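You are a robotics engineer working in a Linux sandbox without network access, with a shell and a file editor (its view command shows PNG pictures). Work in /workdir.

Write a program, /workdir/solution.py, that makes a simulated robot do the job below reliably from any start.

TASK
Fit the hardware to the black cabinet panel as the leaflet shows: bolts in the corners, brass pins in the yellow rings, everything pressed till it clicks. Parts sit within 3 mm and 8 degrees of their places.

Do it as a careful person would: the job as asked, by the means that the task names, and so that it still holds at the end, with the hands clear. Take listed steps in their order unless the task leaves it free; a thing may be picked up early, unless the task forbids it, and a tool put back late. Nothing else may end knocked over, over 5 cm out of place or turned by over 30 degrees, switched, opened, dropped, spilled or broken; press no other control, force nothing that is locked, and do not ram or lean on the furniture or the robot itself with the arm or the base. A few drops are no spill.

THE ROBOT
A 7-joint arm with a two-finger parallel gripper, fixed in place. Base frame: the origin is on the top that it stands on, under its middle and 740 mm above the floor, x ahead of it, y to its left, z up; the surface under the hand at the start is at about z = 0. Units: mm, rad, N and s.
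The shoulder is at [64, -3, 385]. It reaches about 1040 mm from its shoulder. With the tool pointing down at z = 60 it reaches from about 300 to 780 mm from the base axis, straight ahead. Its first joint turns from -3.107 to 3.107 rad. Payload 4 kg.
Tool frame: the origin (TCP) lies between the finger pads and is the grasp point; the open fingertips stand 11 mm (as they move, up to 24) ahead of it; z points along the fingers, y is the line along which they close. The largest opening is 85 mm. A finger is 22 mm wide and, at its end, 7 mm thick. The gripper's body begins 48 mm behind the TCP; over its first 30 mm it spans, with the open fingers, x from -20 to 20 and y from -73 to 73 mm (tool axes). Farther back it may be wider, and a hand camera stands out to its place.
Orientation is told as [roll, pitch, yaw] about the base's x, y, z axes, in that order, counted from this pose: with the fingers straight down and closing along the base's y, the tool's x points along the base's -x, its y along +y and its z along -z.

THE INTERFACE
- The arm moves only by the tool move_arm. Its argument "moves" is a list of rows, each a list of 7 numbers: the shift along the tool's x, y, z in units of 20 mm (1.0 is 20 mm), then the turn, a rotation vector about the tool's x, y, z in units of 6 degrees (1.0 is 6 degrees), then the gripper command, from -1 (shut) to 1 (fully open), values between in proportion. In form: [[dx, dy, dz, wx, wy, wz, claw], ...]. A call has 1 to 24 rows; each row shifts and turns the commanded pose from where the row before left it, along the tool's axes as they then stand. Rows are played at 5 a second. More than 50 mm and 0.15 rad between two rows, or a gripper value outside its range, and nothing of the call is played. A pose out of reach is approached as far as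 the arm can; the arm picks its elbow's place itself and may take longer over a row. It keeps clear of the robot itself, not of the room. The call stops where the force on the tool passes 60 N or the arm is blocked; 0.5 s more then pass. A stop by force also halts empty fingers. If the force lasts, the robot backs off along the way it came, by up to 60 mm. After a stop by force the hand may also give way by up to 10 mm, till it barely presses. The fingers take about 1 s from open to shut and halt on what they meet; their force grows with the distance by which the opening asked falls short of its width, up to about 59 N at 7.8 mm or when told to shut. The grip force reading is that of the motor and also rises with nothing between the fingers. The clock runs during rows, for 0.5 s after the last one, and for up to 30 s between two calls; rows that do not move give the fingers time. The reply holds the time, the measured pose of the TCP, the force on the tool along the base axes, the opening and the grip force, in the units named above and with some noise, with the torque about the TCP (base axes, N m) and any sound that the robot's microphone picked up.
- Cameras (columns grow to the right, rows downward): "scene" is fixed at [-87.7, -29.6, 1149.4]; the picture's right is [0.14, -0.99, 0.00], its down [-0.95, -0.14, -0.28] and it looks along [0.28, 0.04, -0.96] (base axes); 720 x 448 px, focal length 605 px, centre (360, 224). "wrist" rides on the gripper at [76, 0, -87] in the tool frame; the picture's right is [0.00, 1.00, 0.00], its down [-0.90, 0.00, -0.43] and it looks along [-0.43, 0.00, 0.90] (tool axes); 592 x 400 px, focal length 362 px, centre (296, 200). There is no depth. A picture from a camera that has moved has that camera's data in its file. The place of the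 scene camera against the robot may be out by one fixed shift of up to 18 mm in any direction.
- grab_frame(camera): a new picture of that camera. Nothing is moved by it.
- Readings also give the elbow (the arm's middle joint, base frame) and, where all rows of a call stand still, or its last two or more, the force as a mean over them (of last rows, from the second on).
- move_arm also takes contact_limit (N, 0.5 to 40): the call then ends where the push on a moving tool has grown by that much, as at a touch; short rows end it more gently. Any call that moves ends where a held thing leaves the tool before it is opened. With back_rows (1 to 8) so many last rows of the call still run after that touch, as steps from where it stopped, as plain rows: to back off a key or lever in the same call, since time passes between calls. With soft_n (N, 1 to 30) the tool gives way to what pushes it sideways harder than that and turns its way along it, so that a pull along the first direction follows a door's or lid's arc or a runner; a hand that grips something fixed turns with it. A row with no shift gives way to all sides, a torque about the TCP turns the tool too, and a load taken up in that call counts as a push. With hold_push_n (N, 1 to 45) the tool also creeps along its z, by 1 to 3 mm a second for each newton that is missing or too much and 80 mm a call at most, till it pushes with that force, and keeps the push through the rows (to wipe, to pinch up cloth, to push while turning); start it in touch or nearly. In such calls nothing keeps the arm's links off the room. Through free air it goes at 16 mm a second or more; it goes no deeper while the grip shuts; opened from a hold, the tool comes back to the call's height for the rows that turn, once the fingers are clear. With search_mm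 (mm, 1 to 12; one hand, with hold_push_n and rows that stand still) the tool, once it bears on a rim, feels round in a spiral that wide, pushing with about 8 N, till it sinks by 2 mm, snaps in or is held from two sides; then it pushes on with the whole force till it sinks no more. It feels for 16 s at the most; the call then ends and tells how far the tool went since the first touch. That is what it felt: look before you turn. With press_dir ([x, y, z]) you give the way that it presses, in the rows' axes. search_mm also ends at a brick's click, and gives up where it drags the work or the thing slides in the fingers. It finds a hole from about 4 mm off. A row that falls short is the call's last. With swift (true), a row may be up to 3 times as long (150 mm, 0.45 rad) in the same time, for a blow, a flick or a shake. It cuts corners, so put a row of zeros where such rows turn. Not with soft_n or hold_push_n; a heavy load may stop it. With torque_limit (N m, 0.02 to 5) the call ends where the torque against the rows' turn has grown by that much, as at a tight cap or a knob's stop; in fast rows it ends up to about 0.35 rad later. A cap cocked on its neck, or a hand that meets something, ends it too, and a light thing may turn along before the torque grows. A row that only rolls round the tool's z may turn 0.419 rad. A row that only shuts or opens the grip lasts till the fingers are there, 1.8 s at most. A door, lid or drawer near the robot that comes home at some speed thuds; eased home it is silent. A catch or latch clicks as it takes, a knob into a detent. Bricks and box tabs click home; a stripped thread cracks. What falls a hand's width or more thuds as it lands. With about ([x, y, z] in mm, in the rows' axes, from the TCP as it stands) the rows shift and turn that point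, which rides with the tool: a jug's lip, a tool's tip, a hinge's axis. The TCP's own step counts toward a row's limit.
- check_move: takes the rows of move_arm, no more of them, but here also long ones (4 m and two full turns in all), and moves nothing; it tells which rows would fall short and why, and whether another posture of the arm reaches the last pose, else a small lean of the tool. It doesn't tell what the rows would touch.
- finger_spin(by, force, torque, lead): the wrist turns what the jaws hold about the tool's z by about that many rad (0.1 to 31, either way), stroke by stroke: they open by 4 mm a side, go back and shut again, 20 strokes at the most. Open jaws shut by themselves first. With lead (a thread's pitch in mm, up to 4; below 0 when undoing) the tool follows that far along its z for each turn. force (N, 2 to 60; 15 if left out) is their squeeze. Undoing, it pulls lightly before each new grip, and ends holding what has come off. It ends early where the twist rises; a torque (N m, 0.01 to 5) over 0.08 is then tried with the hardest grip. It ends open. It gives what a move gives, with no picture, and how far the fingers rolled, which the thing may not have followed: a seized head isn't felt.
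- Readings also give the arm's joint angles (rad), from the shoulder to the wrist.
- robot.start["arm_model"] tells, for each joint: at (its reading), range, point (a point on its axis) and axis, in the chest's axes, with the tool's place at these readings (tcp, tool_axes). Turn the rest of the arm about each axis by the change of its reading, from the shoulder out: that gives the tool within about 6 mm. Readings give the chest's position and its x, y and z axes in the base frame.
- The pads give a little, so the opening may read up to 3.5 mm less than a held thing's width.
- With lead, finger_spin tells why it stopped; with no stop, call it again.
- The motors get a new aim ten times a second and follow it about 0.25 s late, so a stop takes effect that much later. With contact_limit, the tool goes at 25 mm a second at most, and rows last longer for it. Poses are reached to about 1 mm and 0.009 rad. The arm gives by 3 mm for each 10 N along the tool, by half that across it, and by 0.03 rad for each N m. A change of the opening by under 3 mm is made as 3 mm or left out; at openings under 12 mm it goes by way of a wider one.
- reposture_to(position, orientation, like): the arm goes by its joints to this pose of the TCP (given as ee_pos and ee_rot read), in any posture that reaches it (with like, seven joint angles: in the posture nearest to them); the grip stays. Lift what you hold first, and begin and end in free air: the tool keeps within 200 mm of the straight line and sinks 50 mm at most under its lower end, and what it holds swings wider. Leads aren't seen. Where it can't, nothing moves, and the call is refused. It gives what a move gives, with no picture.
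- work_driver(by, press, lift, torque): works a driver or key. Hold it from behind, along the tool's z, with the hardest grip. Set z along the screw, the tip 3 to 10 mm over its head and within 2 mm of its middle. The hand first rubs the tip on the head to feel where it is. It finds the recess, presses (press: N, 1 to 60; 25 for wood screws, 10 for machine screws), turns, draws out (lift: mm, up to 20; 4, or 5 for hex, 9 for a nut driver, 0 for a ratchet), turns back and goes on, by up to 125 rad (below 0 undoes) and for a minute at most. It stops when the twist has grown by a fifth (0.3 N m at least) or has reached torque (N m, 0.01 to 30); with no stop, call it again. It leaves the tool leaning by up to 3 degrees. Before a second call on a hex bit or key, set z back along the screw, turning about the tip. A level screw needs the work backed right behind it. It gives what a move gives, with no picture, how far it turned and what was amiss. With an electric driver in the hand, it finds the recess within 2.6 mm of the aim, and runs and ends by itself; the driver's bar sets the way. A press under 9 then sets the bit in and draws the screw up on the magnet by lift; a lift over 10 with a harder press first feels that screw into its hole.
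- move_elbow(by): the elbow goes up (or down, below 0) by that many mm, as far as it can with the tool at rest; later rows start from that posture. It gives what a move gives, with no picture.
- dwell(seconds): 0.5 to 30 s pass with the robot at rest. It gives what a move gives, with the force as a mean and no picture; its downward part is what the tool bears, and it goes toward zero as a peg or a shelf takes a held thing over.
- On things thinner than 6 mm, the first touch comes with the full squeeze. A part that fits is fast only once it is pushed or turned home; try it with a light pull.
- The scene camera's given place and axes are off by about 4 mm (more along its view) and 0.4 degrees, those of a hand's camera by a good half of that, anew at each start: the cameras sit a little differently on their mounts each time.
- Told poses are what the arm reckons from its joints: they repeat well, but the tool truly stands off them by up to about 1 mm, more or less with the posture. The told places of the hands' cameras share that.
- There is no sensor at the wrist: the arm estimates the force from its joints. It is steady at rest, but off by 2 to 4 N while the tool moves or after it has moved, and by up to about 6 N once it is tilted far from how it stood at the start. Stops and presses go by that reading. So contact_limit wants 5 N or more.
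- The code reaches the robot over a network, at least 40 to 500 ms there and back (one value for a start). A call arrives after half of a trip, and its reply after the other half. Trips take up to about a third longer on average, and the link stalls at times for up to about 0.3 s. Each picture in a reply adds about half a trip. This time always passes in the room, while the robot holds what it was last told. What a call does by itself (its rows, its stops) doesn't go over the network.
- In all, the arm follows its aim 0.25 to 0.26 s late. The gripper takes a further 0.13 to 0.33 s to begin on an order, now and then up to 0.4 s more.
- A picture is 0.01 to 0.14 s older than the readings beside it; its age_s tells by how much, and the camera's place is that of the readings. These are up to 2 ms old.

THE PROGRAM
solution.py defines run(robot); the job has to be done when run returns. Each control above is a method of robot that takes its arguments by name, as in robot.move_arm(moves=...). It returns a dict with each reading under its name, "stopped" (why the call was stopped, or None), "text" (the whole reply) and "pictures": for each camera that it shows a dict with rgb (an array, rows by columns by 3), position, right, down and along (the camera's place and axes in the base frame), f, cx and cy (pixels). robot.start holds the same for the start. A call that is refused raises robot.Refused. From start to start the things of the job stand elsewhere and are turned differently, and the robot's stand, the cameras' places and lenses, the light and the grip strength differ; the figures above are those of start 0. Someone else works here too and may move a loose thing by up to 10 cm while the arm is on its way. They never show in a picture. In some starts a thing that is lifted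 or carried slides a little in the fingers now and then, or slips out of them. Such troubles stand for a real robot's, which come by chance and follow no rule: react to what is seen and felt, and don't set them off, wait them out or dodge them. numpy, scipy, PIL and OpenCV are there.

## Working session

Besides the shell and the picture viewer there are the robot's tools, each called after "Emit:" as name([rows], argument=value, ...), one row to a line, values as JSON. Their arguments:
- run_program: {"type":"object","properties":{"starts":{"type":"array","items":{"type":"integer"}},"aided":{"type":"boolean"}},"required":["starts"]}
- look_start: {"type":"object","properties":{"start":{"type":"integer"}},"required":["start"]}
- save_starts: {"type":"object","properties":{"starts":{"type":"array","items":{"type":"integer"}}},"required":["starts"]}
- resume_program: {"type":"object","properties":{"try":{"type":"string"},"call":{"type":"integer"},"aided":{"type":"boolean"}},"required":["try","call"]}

Start 0 reads:
time: 0.0
ee_pos: [251.4, 377.0, 305.3]
ee_rot: [0.0, 0.0, -0.002]
force: [0.0, 0.0, 0.0]
ft_torque: [0.0, 0.0, 0.0]
finger_gap: 85.1
grip_force: 0.1
joint angles: [0.991, 0.38, -0.148, 1.735, 0.065, 1.031, 1.981]
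elbow: [150.2, 127.0, 775.9]
chest position: [-0.0, -0.0, 384.8]
chest axes: [[1.0, -0.0004, 0.0], [0.0004, 1.0, 0.0], [0.0, 0.0, 1.0]]
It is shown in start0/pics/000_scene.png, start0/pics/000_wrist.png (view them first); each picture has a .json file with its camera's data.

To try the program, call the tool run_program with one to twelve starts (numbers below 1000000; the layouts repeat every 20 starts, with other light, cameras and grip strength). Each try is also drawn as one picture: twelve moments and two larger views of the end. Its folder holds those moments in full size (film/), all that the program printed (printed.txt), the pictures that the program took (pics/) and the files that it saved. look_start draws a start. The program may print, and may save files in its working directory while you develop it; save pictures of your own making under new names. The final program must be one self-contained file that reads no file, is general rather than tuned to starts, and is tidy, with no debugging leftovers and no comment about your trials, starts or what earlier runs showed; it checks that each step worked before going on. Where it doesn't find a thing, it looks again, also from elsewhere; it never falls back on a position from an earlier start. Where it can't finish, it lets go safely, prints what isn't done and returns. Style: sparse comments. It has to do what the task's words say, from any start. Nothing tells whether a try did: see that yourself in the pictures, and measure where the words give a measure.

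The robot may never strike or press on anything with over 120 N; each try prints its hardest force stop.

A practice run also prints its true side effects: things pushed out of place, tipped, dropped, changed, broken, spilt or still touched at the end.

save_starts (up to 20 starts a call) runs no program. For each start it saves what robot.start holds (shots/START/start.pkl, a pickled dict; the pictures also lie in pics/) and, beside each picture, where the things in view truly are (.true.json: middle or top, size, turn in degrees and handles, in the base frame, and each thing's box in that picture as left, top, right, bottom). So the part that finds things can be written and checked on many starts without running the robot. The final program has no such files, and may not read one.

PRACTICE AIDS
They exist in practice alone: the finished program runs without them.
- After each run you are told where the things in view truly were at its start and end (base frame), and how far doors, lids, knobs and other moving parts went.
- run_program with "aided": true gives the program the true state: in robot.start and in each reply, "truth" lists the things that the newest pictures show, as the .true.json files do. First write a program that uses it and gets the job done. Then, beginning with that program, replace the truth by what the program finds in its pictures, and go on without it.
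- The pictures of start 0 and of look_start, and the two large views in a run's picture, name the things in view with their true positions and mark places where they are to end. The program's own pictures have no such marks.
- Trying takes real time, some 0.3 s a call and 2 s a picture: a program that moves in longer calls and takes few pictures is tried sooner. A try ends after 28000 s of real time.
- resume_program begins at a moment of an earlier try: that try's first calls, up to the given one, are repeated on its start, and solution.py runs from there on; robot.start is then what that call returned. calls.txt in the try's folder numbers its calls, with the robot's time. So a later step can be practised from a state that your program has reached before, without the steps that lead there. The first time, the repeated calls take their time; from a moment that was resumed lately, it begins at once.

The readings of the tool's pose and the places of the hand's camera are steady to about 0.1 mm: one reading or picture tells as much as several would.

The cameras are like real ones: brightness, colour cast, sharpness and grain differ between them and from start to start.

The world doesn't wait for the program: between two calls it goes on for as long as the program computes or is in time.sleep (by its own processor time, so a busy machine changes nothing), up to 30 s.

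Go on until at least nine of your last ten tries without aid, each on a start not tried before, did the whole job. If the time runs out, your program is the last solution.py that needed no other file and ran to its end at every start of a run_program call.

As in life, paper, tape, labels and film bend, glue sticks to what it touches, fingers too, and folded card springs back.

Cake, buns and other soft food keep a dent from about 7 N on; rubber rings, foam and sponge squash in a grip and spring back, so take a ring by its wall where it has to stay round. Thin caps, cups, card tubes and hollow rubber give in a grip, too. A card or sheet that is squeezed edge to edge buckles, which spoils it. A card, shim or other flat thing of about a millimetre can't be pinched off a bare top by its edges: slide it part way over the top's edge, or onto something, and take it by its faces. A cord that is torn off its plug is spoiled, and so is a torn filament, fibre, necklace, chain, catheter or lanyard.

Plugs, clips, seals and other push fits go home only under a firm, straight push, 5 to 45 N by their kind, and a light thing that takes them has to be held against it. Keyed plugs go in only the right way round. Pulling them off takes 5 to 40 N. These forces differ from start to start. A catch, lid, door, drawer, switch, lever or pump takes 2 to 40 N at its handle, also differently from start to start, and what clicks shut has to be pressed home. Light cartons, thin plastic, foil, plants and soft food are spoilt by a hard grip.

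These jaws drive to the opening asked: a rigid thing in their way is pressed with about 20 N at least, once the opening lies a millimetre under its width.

```bash
cd /workdir; ls -laR . | head -50; cat start0/pics/*.json; nproc; python3 -V
```

```text
.:
total 16
drwxr-xr-x  4 agent agent 4096 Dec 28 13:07 .
drwxr-xr-x 22 root  root  4096 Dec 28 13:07 ..
drwxr-xr-x  2 agent agent 4096 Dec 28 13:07 pics
drwxr-xr-x  3 agent agent 4096 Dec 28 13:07 start0

./pics:
total 8
drwxr-xr-x 2 agent agent 4096 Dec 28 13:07 .
drwxr-xr-x 4 agent agent 4096 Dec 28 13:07 ..

./start0:
total 12
drwxr-xr-x 3 agent agent 4096 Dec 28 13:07 .
drwxr-xr-x 4 agent agent 4096 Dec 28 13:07 ..
drwxr-xr-x 2 agent agent 4096 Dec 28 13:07 pics

./start0/pics:
total 884
drwxr-xr-x 2 agent agent   4096 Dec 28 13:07 .
drwxr-xr-x 3 agent agent   4096 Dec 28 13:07 ..
-rw-r--r-- 1 agent agent    193 Jan  1  1970 000_scene.json
-rw-r--r-- 1 agent agent 506373 Jan  1  1970 000_scene.png
-rw-r--r-- 1 agent agent    191 Jan  1  1970 000_wrist.json
-rw-r--r-- 1 agent agent 376868 Jan  1  1970 000_wrist.png
{"position": [-87.7, -29.6, 1149.4], "right": [0.1429, -0.9897, 0.0], "down": [-0.949, -0.137, -0.2839], "along": [0.2809, 0.0406, -0.9589], "f": 604.7, "cx": 360.0, "cy": 224.0, "age_s": 0.03}{"position": [175.7, 377.1, 393.0], "right": [0.0021, 1.0, 0.0021], "down": [0.9031, -0.0028, 0.4294], "along": [0.4294, 0.001, -0.9031], "f": 362.2, "cx": 296.0, "cy": 200.0, "age_s": 0.053}2
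Python 3.13.15
```

View /workdir/start0/pics/000_scene.png

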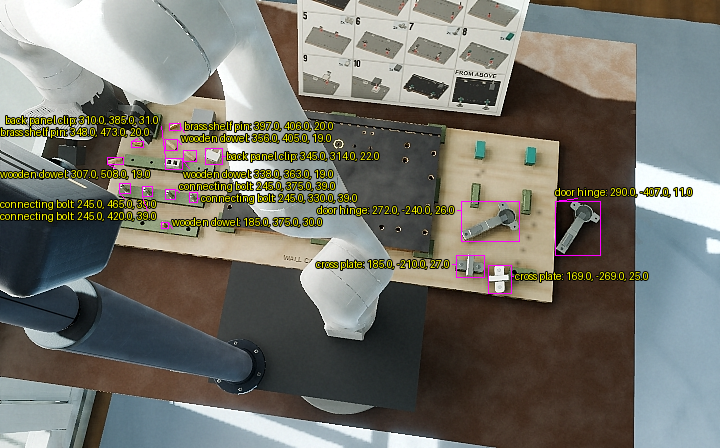

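View /workdir/start0/pics/000_wrist.png

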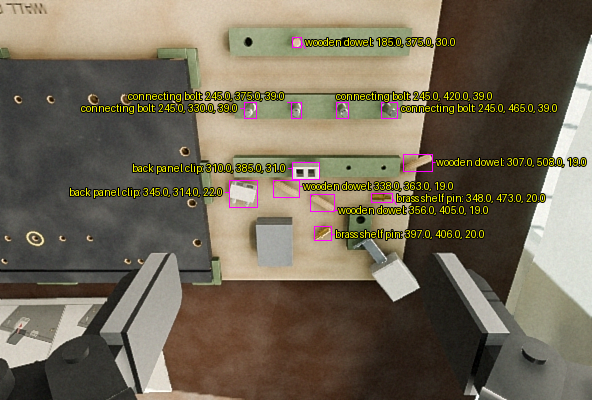

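Emit:
save_starts(starts=[0,1,2,3,4,5,6,7,8,9,10,11,12,13,14,15,16,17,18,19])

```text
shots/0: start.pkl, pics/000_scene.true.json, pics/000_wrist.true.json
shots/1: start.pkl, pics/000_scene.true.json, pics/000_wrist.true.json
shots/2: start.pkl, pics/000_scene.true.json, pics/000_wrist.true.json
shots/3: start.pkl, pics/000_scene.true.json, pics/000_wrist.true.json
shots/4: start.pkl, pics/000_scene.true.json, pics/000_wrist.true.json
shots/5: start.pkl, pics/000_scene.true.json, pics/000_wrist.true.json
shots/6: start.pkl, pics/000_scene.true.json, pics/000_wrist.true.json
shots/7: start.pkl, pics/000_scene.true.json, pics/000_wrist.true.json
shots/8: start.pkl, pics/000_scene.true.json, pics/000_wrist.true.json
shots/9: start.pkl, pics/000_scene.true.json, pics/000_wrist.true.json
shots/10: start.pkl, pics/000_scene.true.json, pics/000_wrist.true.json
shots/11: start.pkl, pics/000_scene.true.json, pics/000_wrist.true.json
shots/12: start.pkl, pics/000_scene.true.json, pics/000_wrist.true.json
shots/13: start.pkl, pics/000_scene.true.json, pics/000_wrist.true.json
shots/14: start.pkl, pics/000_scene.true.json, pics/000_wrist.true.json
shots/15: start.pkl, pics/000_scene.true.json, pics/000_wrist.true.json
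shots/16: start.pkl, pics/000_scene.true.json, pics/000_wrist.true.json
shots/17: start.pkl, pics/000_scene.true.json, pics/000_wrist.true.json
shots/18: start.pkl, pics/000_scene.true.json, pics/000_wrist.true.json
shots/19: start.pkl, pics/000_scene.true.json, pics/000_wrist.true.json
```

Emit:
look_start(start=1)

```text
time: 0.0
ee_pos: [311.6, -301.1, 307.6]
ee_rot: [0.0, 0.0, 0.0]
force: [0.0, 0.0, 0.0]
ft_torque: [0.0, 0.0, 0.0]
finger_gap: 85.2
grip_force: 0.0
joint angles: [-0.833, 0.305, 0.059, 1.833, -0.021, 1.004, -2.241]
elbow: [142.1, -98.0, 786.0]
chest position: [0.0, 0.1, 384.8]
chest axes: [[1.0, 0.0, 0.0], [0.0, 1.0, 0.0], [0.0, 0.0, 1.0]]
pictures: runs/002_start1/pics/000_scene.png, runs/002_start1/pics/000_wrist.png
```

```bash
cd /workdir; ls -R shots/0 runs; cat shots/0/pics/000_scene.true.json; echo; cat shots/0/pics/000_wrist.true.json; python3 -c "
import pickle
d=pickle.load(open('shots/0/start.pkl','rb'))
for k,v in d.items():
    if k!='pictures': print(k,v)
    else:
        for c,p in v.items(): print(c,{a:(b if a!='rgb' else b.shape) for a,b in p.items()})
"
```

```text
runs:
002_start1

runs/002_start1:
pics

runs/002_start1/pics:
000_scene.json
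000_scene.png
000_wrist.json
000_wrist.png

shots/0:
pics
start.pkl

shots/0/pics:
000_scene.json
000_scene.png
000_scene.true.json
000_wrist.json
000_wrist.png
000_wrist.true.json
{"time_s": 0.0, "things": [{"name": "wooden dowel", "centre": [307.0, 508.0, 19.0], "size": [8.0, 8.0, 30.0], "yaw": 25.0, "tilt": 90, "foot_top_z": [14.0, 24.0], "box": [107, 157, 123, 164]}, {"name": "wooden dowel", "centre": [356.0, 405.0, 19.0], "size": [8.0, 8.0, 30.0], "yaw": -33.0, "tilt": 90, "foot_top_z": [14.0, 24.0], "box": [165, 139, 177, 150]}, {"name": "wooden dowel", "centre": [185.0, 375.0, 30.0], "size": [8.0, 8.0, 30.0], "yaw": -90.0, "tilt": 0, "foot_top_z": [15.0, 45.0], "box": [161, 222, 168, 228]}, {"name": "wooden dowel", "centre": [338.0, 363.0, 19.0], "size": [8.0, 8.0, 30.0], "yaw": -30.0, "tilt": 90, "foot_top_z": [14.0, 24.0], "box": [183, 150, 196, 161]}, {"name": "connecting bolt", "centre": [245.0, 465.0, 39.0], "size": [10.0, 10.0, 45.0], "yaw": -90.0, "tilt": 0, "foot_top_z": [17.0, 61.0], "box": [119, 183, 130, 193]}, {"name": "connecting bolt", "centre": [245.0, 420.0, 39.0], "size": [10.0, 10.0, 45.0], "yaw": -90.0, "tilt": 0, "foot_top_z": [17.0, 61.0], "box": [142, 186, 152, 196]}, {"name": "connecting bolt", "centre": [245.0, 375.0, 39.0], "size": [10.0, 10.0, 45.0], "yaw": -90.0, "tilt": 0, "foot_top_z": [17.0, 61.0], "box": [165, 189, 175, 199]}, {"name": "connecting bolt", "centre": [245.0, 330.0, 39.0], "size": [10.0, 10.0, 45.0], "yaw": -90.0, "tilt": 0, "foot_top_z": [17.0, 61.0], "box": [189, 192, 197, 202]}, {"name": "brass shelf pin", "centre": [348.0, 473.0, 20.0], "size": [10.0, 10.0, 23.0], "yaw": -19.0, "tilt": 94, "foot_top_z": [13.0, 27.0], "box": [131, 141, 143, 147]}, {"name": "brass shelf pin", "centre": [397.0, 406.0, 20.0], "size": [10.0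, 10.0, 23.0], "yaw": 53.0, "tilt": 94, "foot_top_z": [13.0, 27.0], "box": [169, 123, 180, 130]}, {"name": "back panel clip", "centre": [310.0, 385.0, 31.0], "size": [28.0, 14.0, 25.0], "yaw": -90.0, "tilt": 0, "foot_top_z": [18.0, 43.0], "box": [165, 158, 182, 169]}, {"name": "back panel clip", "centre": [345.0, 314.0, 22.0], "size": [28.0, 14.0, 25.0], "yaw": -105.0, "tilt": 90, "foot_top_z": [15.0, 29.0], "box": [205, 148, 222, 164]}, {"name": "cross plate", "centre": [185.0, -210.0, 27.0], "size": [50.0, 40.0, 21.0], "yaw": -90.0, "tilt": 0, "foot_top_z": [17.0, 37.0], "box": [456, 255, 484, 277]}, {"name": "cross plate", "centre": [169.0, -269.0, 25.0], "size": [50.0, 40.0, 21.0], "yaw": -174.0, "tilt": 31, "foot_top_z": [6.0, 44.0], "box": [488, 265, 511, 293]}, {"name": "door hinge", "centre": [272.0, -240.0, 26.0], "size": [60.0, 110.0, 25.0], "yaw": 32.0, "tilt": 5, "foot_top_z": [8.0, 43.0], "box": [461, 201, 519, 241]}, {"name": "door hinge", "centre": [290.0, -407.0, 11.0], "size": [60.0, 110.0, 25.0], "yaw": 63.0, "tilt": 5, "foot_top_z": [-7.0, 28.0], "box": [555, 201, 600, 255]}]}
{"time_s": 0.0, "things": [{"name": "wooden dowel", "centre": [307.0, 508.0, 19.0], "size": [8.0, 8.0, 30.0], "yaw": 25.0, "tilt": 90, "foot_top_z": [14.0, 24.0], "box": [403, 154, 432, 171]}, {"name": "wooden dowel", "centre": [356.0, 405.0, 19.0], "size": [8.0, 8.0, 30.0], "yaw": -33.0, "tilt": 90, "foot_top_z": [14.0, 24.0], "box": [310, 194, 334, 211]}, {"name": "wooden dowel", "centre": [185.0, 375.0, 30.0], "size": [8.0, 8.0, 30.0], "yaw": -90.0, "tilt": 0, "foot_top_z": [15.0, 45.0], "box": [292, 37, 301, 47]}, {"name": "wooden dowel", "centre": [338.0, 363.0, 19.0], "size": [8.0, 8.0, 30.0], "yaw": -30.0, "tilt": 90, "foot_top_z": [14.0, 24.0], "box": [273, 180, 299, 197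]}, {"name": "connecting bolt", "centre": [245.0, 465.0, 39.0], "size": [10.0, 10.0, 45.0], "yaw": -90.0, "tilt": 0, "foot_top_z": [17.0, 61.0], "box": [381, 102, 397, 118]}, {"name": "connecting bolt", "centre": [245.0, 420.0, 39.0], "size": [10.0, 10.0, 45.0], "yaw": -90.0, "tilt": 0, "foot_top_z": [17.0, 61.0], "box": [336, 102, 348, 118]}, {"name": "connecting bolt", "centre": [245.0, 375.0, 39.0], "size": [10.0, 10.0, 45.0], "yaw": -90.0, "tilt": 0, "foot_top_z": [17.0, 61.0], "box": [291, 102, 301, 118]}, {"name": "connecting bolt", "centre": [245.0, 330.0, 39.0], "size": [10.0, 10.0, 45.0], "yaw": -90.0, "tilt": 0, "foot_top_z": [17.0, 61.0], "box": [244, 102, 256, 118]}, {"name": "brass shelf pin", "centre": [348.0, 473.0, 20.0], "size": [10.0, 10.0, 23.0], "yaw": -19.0, "tilt": 94, "foot_top_z": [13.0, 27.0], "box": [371, 193, 392, 202]}, {"name": "brass shelf pin", "centre": [397.0, 406.0, 20.0], "size": [10.0, 10.0, 23.0], "yaw": 53.0, "tilt": 94, "foot_top_z": [13.0, 27.0], "box": [314, 226, 331, 240]}, {"name": "back panel clip", "centre": [310.0, 385.0, 31.0], "size": [28.0, 14.0, 25.0], "yaw": -90.0, "tilt": 0, "foot_top_z": [18.0, 43.0], "box": [292, 162, 319, 179]}, {"name": "back panel clip", "centre": [345.0, 314.0, 22.0], "size": [28.0, 14.0, 25.0], "yaw": -105.0, "tilt": 90, "foot_top_z": [15.0, 29.0], "box": [229, 180, 257, 207]}, {"name": "cross plate", "centre": [185.0, -210.0, 27.0], "size": [50.0, 40.0, 21.0], "yaw": -90.0, "tilt": 0, "foot_top_z": [17.0, 37.0]}, {"name": "cross plate", "centre": [169.0, -269.0, 25.0], "size": [50.0, 40.0, 21.0], "yaw": -174.0, "tilt": 31, "foot_top_z": [6.0, 44.0]}, {"name": "door hinge", "centre": [272.0, -240.0, 26.0], "size": [60.0, 110.0, 25.0], "yaw": 32.0, "tilt": 5, "foot_top_z": [8.0, 43.0]}, {"name": "door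 hinge", "centre": [290.0, -407.0, 11.0], "size": [60.0, 110.0, 25.0], "yaw": 63.0, "tilt": 5, "foot_top_z": [-7.0, 28.0]}]}stopped None
text time: 0.0
ee_pos: [251.4, 377.0, 305.3]
ee_rot: [0.0, 0.0, -0.002]
force: [0.0, 0.0, 0.0]
ft_torque: [0.0, 0.0, 0.0]
finger_gap: 85.1
grip_force: 0.1
joint angles: [0.991, 0.38, -0.148, 1.735, 0.065, 1.031, 1.981]
elbow: [150.2, 127.0, 775.9]
chest position: [-0.0, -0.0, 384.8]
chest axes: [[1.0, -0.0004, 0.0], [0.0004, 1.0, 0.0], [0.0, 0.0, 1.0]]
time 0.0
ee_pos [251.4, 377.0, 305.3]
ee_rot [0.0, 0.0, -0.002]
force [0.0, 0.0, 0.0]
ft_torque [0.0, 0.0, 0.0]
finger_gap 85.1
grip_force 0.1
joint angles [0.991, 0.38, -0.148, 1.735, 0.065, 1.031, 1.981]
elbow [150.2, 127.0, 775.9]
chest position [-0.0, -0.0, 384.8]
chest axes [[1.0, -0.0004, 0.0], [0.0004, 1.0, 0.0], [0.0, 0.0, 1.0]]
scene {'position': array([ -87.7,  -29.6, 1149.4]), 'right': array([ 0.1429, -0.9897,  0.    ]), 'down': array([-0.949 , -0.137 , -0.2839]), 'along': array([ 0.2809,  0.0406, -0.9589]), 'f': 604.7, 'cx': 360.0, 'cy': 224.0, 'age_s': 0.03, 'rgb': (448, 720, 3)}
wrist {'position': array([175.7, 377.1, 393. ]), 'right': array([0.0021, 1.    , 0.0021]), 'down': array([ 0.9031, -0.0028,  0.4294]), 'along': array([ 0.4294,  0.001 , -0.9031]), 'f': 362.2, 'cx': 296.0, 'cy': 200.0, 'age_s': 0.053, 'rgb': (400, 592, 3)}
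arm_model {'at': [0.99065, 0.37978, -0.14783, 1.73433, 0.06388, 1.03166, 1.98008], 'range': [[-3.05433, 3.05433], [-2.19911, 2.19911], [-3.05433, 3.05433], [0.03491, 2.53073], [-3.05433, 3.05433], [-2.04204, 2.04204], [-3.05433, 3.05433]], 'point': [[60.0, 0.0, -128.3], [64.5, -2.9, 0.0], [112.6, 58.8, 195.4], [149.6, 126.8, 391.2], [215.2, 293.6, 284.6], [251.3, 377.0, 230.2], [251.1, 377.2, 62.8]], 'axis': [[0.0, 0.0, 1.0], [-0.8364, 0.5482, 0.0], [-0.2032, -0.3101, -0.9287], [-0.9022, 0.4278, 0.0546], [-0.3422, -0.7872, 0.513], [-0.9171, 0.3986, -0.0002], [-0.0003, -0.0003, 1.0]], 'slides': [False, False, False, False, False, False, False], 'tcp': [251.2, 377.2, -79.3], 'tool_axes': [[-1.0, 0.0007, -0.0003], [0.0007, 1.0, 0.0003], [0.0003, 0.0003, -1.0]]}
```

View /workdir/runs/002_start1/pics/000_scene.png

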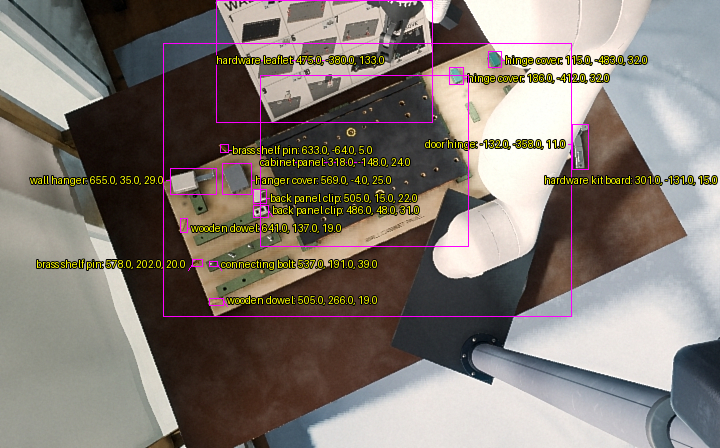

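View /workdir/runs/002_start1/pics/000_wrist.png

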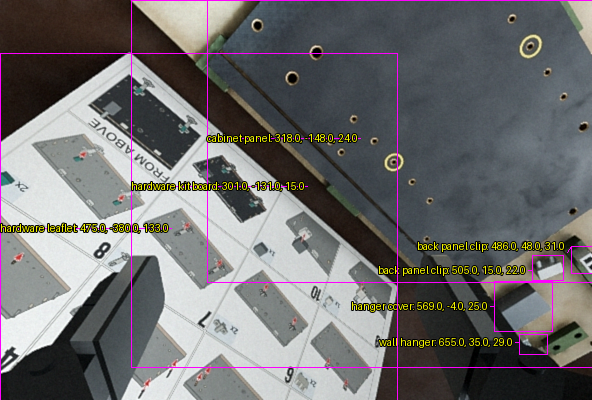

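```bash
cd /workdir; python3 -c "
import json
for s in range(0,4):
    print('START',s)
    seen={}
    for c in ['scene','wrist']:
        d=json.load(open(f'shots/{s}/pics/000_{c}.true.json'))
        for t in d['things']:
            t=dict(t); t.pop('box',None)
            seen[json.dumps(t)]=1
    for k in seen: print('  ',k)
"
python3 -c "
from PIL import Image
for k in range(2):
    W=Image.new('RGB',(720*3,448*4))
    for i in range(10):
        W.paste(Image.open(f'shots/{k*10+i}/pics/000_scene.png'),((i%3)*720,(i//3)*448))
    W.save(f'/tmp/sc{k}.png')
"
```

```text
START 0
   {"name": "wooden dowel", "centre": [307.0, 508.0, 19.0], "size": [8.0, 8.0, 30.0], "yaw": 25.0, "tilt": 90, "foot_top_z": [14.0, 24.0]}
   {"name": "wooden dowel", "centre": [356.0, 405.0, 19.0], "size": [8.0, 8.0, 30.0], "yaw": -33.0, "tilt": 90, "foot_top_z": [14.0, 24.0]}
   {"name": "wooden dowel", "centre": [185.0, 375.0, 30.0], "size": [8.0, 8.0, 30.0], "yaw": -90.0, "tilt": 0, "foot_top_z": [15.0, 45.0]}
   {"name": "wooden dowel", "centre": [338.0, 363.0, 19.0], "size": [8.0, 8.0, 30.0], "yaw": -30.0, "tilt": 90, "foot_top_z": [14.0, 24.0]}
   {"name": "connecting bolt", "centre": [245.0, 465.0, 39.0], "size": [10.0, 10.0, 45.0], "yaw": -90.0, "tilt": 0, "foot_top_z": [17.0, 61.0]}
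   {"name": "connecting bolt", "centre": [245.0, 420.0, 39.0], "size": [10.0, 10.0, 45.0], "yaw": -90.0, "tilt": 0, "foot_top_z": [17.0, 61.0]}
   {"name": "connecting bolt", "centre": [245.0, 375.0, 39.0], "size": [10.0, 10.0, 45.0], "yaw": -90.0, "tilt": 0, "foot_top_z": [17.0, 61.0]}
   {"name": "connecting bolt", "centre": [245.0, 330.0, 39.0], "size": [10.0, 10.0, 45.0], "yaw": -90.0, "tilt": 0, "foot_top_z": [17.0, 61.0]}
   {"name": "brass shelf pin", "centre": [348.0, 473.0, 20.0], "size": [10.0, 10.0, 23.0], "yaw": -19.0, "tilt": 94, "foot_top_z": [13.0, 27.0]}
   {"name": "brass shelf pin", "centre": [397.0, 406.0, 20.0], "size": [10.0, 10.0, 23.0], "yaw": 53.0, "tilt": 94, "foot_top_z": [13.0, 27.0]}
   {"name": "back panel clip", "centre": [310.0, 385.0, 31.0], "size": [28.0, 14.0, 25.0], "yaw": -90.0, "tilt": 0, "foot_top_z": [18.0, 43.0]}
   {"name": "back panel clip", "centre": [345.0, 314.0, 22.0], "size": [28.0, 14.0, 25.0], "yaw": -105.0, "tilt": 90, "foot_top_z": [15.0, 29.0]}
   {"name": "cross plate", "centre": [185.0, -210.0, 27.0], "size": [50.0, 40.0, 21.0], "yaw": -90.0, "tilt": 0, "foot_top_z": [17.0, 37.0]}
   {"name": "cross plate", "centre": [169.0, -269.0, 25.0], "size": [50.0, 40.0, 21.0], "yaw": -174.0, "tilt": 31, "foot_top_z": [6.0, 44.0]}
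   {"name": "door hinge", "centre": [272.0, -240.0, 26.0], "size": [60.0, 110.0, 25.0], "yaw": 32.0, "tilt": 5, "foot_top_z": [8.0, 43.0]}
   {"name": "door hinge", "centre": [290.0, -407.0, 11.0], "size": [60.0, 110.0, 25.0], "yaw": 63.0, "tilt": 5, "foot_top_z": [-7.0, 28.0]}
START 1
   {"name": "wooden dowel", "centre": [641.0, 137.0, 19.0], "size": [8.0, 8.0, 30.0], "yaw": 5.0, "tilt": 90, "foot_top_z": [14.0, 24.0]}
   {"name": "wooden dowel", "centre": [505.0, 266.0, 19.0], "size": [8.0, 8.0, 30.0], "yaw": -49.0, "tilt": 90, "foot_top_z": [14.0, 24.0]}
   {"name": "connecting bolt", "centre": [537.0, 191.0, 39.0], "size": [10.0, 10.0, 45.0], "yaw": -135.0, "tilt": 0, "foot_top_z": [17.0, 61.0]}
   {"name": "brass shelf pin", "centre": [578.0, 202.0, 20.0], "size": [10.0, 10.0, 23.0], "yaw": 125.0, "tilt": 96, "foot_top_z": [13.0, 27.0]}
   {"name": "brass shelf pin", "centre": [633.0, -64.0, 5.0], "size": [10.0, 10.0, 23.0], "yaw": -94.0, "tilt": 94, "foot_top_z": [-2.0, 12.0]}
   {"name": "back panel clip", "centre": [505.0, 15.0, 22.0], "size": [28.0, 14.0, 25.0], "yaw": 120.0, "tilt": 90, "foot_top_z": [15.0, 29.0]}
   {"name": "back panel clip", "centre": [486.0, 48.0, 31.0], "size": [28.0, 14.0, 25.0], "yaw": -135.0, "tilt": 0, "foot_top_z": [18.0, 43.0]}
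   {"name": "door hinge", "centre": [-132.0, -358.0, 11.0], "size": [60.0, 110.0, 25.0], "yaw": 25.0, "tilt": 5, "foot_top_z": [-7.0, 28.0]}
   {"name": "hinge cover", "centre": [186.0, -412.0, 32.0], "size": [18.0, 34.0, 9.0], "yaw": -135.0, "tilt": 0, "foot_top_z": [27.0, 36.0]}
   {"name": "hinge cover", "centre": [115.0, -483.0, 32.0], "size": [18.0, 34.0, 9.0], "yaw": -135.0, "tilt": 0, "foot_top_z": [27.0, 36.0]}
   {"name": "wall hanger", "centre": [655.0, 35.0, 29.0], "size": [36.0, 95.0, 28.0], "yaw": 126.0, "tilt": 0, "foot_top_z": [15.0, 44.0]}
   {"name": "hanger cover", "centre": [569.0, -4.0, 25.0], "size": [42.0, 58.0, 20.0], "yaw": -135.0, "tilt": 0, "foot_top_z": [15.0, 36.0]}
   {"name": "hardware leaflet", "centre": [475.0, -380.0, 133.0], "size": [420.0, 193.0, 265.0], "yaw": -134.0, "tilt": 0, "foot_top_z": [0.0, 265.0]}
   {"name": "cabinet panel", "centre": [318.0, -148.0, 24.0], "size": [400.0, 260.0, 18.0], "yaw": -135.0, "tilt": 0, "foot_top_z": [15.0, 33.0]}
   {"name": "hardware kit board", "centre": [301.0, -131.0, 15.0], "size": [880.0, 330.0, 30.0], "yaw": -135.0, "tilt": 0, "foot_top_z": [0.0, 30.0]}
START 2
   {"name": "wooden dowel", "centre": [181.0, 125.0, 19.0], "size": [8.0, 8.0, 30.0], "yaw": -41.0, "tilt": 90, "foot_top_z": [14.0, 24.0]}
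   {"name": "connecting bolt", "centre": [245.0, 370.0, 39.0], "size": [10.0, 10.0, 45.0], "yaw": -90.0, "tilt": 0, "foot_top_z": [17.0, 61.0]}
   {"name": "connecting bolt", "centre": [245.0, 325.0, 39.0], "size": [10.0, 10.0, 45.0], "yaw": -90.0, "tilt": 0, "foot_top_z": [17.0, 61.0]}
   {"name": "connecting bolt", "centre": [245.0, 280.0, 39.0], "size": [10.0, 10.0, 45.0], "yaw": -90.0, "tilt": 0, "foot_top_z": [17.0, 61.0]}
   {"name": "back panel clip", "centre": [310.0, 335.0, 31.0], "size": [28.0, 14.0, 25.0], "yaw": -90.0, "tilt": 0, "foot_top_z": [18.0, 43.0]}
   {"name": "back panel clip", "centre": [360.0, 252.0, 22.0], "size": [28.0, 14.0, 25.0], "yaw": -23.0, "tilt": 90, "foot_top_z": [15.0, 29.0]}
   {"name": "cross plate", "centre": [143.0, -442.0, 10.0], "size": [50.0, 40.0, 21.0], "yaw": -51.0, "tilt": 0, "foot_top_z": [0.0, 21.0]}
   {"name": "cross plate", "centre": [133.0, -355.0, 17.0], "size": [50.0, 40.0, 21.0], "yaw": -161.0, "tilt": 47, "foot_top_z": [-13.0, 47.0]}
   {"name": "door hinge", "centre": [323.0, -298.0, 26.0], "size": [60.0, 110.0, 25.0], "yaw": -64.0, "tilt": 5, "foot_top_z": [8.0, 43.0]}
   {"name": "door hinge", "centre": [289.0, -427.0, 21.0], "size": [60.0, 110.0, 25.0], "yaw": -153.0, "tilt": 17, "foot_top_z": [-7.0, 49.0]}
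   {"name": "hinge cover", "centre": [423.0, -260.0, 32.0], "size": [18.0, 34.0, 9.0], "yaw": -90.0, "tilt": 0, "foot_top_z": [27.0, 36.0]}
   {"name": "hinge cover", "centre": [423.0, -360.0, 32.0], "size": [18.0, 34.0, 9.0], "yaw": -90.0, "tilt": 0, "foot_top_z": [27.0, 36.0]}
   {"name": "wall hanger", "centre": [460.0, 435.0, 29.0], "size": [36.0, 95.0, 28.0], "yaw": 11.0, "tilt": 0, "foot_top_z": [15.0, 44.0]}
   {"name": "hanger cover", "centre": [405.0, 300.0, 25.0], "size": [42.0, 58.0, 20.0], "yaw": -90.0, "tilt": 0, "foot_top_z": [15.0, 36.0]}
   {"name": "hardware leaflet", "centre": [606.0, 104.0, 133.0], "size": [420.0, 193.0, 265.0], "yaw": -88.0, "tilt": 0, "foot_top_z": [0.0, 265.0]}
   {"name": "cabinet panel", "centre": [330.0, 20.0, 24.0], "size": [400.0, 260.0, 18.0], "yaw": -90.0, "tilt": 0, "foot_top_z": [15.0, 33.0]}
START 3
   {"name": "wooden dowel", "centre": [237.0, 298.0, 19.0], "size": [8.0, 8.0, 30.0], "yaw": -56.0, "tilt": 90, "foot_top_z": [14.0, 24.0]}
   {"name": "wooden dowel", "centre": [213.0, 295.0, 19.0], "size": [8.0, 8.0, 30.0], "yaw": 13.0, "tilt": 90, "foot_top_z": [14.0, 24.0]}
   {"name": "wooden dowel", "centre": [383.0, 100.0, 19.0], "size": [8.0, 8.0, 30.0], "yaw": 44.0, "tilt": 90, "foot_top_z": [14.0, 24.0]}
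   {"name": "brass shelf pin", "centre": [463.0, 120.0, 20.0], "size": [10.0, 10.0, 23.0], "yaw": -72.0, "tilt": 94, "foot_top_z": [13.0, 27.0]}
   {"name": "brass shelf pin", "centre": [119.0, 275.0, 5.0], "size": [10.0, 10.0, 23.0], "yaw": 157.0, "tilt": 94, "foot_top_z": [-2.0, 12.0]}
   {"name": "back panel clip", "centre": [310.0, 185.0, 31.0], "size": [28.0, 14.0, 25.0], "yaw": -90.0, "tilt": 0, "foot_top_z": [18.0, 43.0]}
   {"name": "back panel clip", "centre": [339.0, 101.0, 22.0], "size": [28.0, 14.0, 25.0], "yaw": 28.0, "tilt": 90, "foot_top_z": [15.0, 29.0]}
   {"name": "cross plate", "centre": [185.0, -410.0, 27.0], "size": [50.0, 40.0, 21.0], "yaw": -90.0, "tilt": 0, "foot_top_z": [17.0, 37.0]}
   {"name": "cross plate", "centre": [93.0, -541.0, 10.0], "size": [50.0, 40.0, 21.0], "yaw": 52.0, "tilt": 0, "foot_top_z": [0.0, 21.0]}
   {"name": "door hinge", "centre": [301.0, -410.0, 28.0], "size": [60.0, 110.0, 25.0], "yaw": -90.0, "tilt": 0, "foot_top_z": [15.0, 40.0]}
   {"name": "door hinge", "centre": [271.0, -546.0, 26.0], "size": [60.0, 110.0, 25.0], "yaw": 47.0, "tilt": 5, "foot_top_z": [8.0, 43.0]}
   {"name": "hinge cover", "centre": [423.0, -410.0, 32.0], "size": [18.0, 34.0, 9.0], "yaw": -90.0, "tilt": 0, "foot_top_z": [27.0, 36.0]}
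   {"name": "hinge cover", "centre": [423.0, -510.0, 32.0], "size": [18.0, 34.0, 9.0], "yaw": -90.0, "tilt": 0, "foot_top_z": [27.0, 36.0]}
   {"name": "wall hanger", "centre": [448.0, 264.0, 29.0], "size": [36.0, 95.0, 28.0], "yaw": 141.0, "tilt": 0, "foot_top_z": [15.0, 44.0]}
   {"name": "hanger cover", "centre": [405.0, 150.0, 25.0], "size": [42.0, 58.0, 20.0], "yaw": -90.0, "tilt": 0, "foot_top_z": [15.0, 36.0]}
   {"name": "hardware leaflet", "centre": [590.0, -183.0, 133.0], "size": [420.0, 193.0, 265.0], "yaw": -90.0, "tilt": 0, "foot_top_z": [0.0, 265.0]}
```

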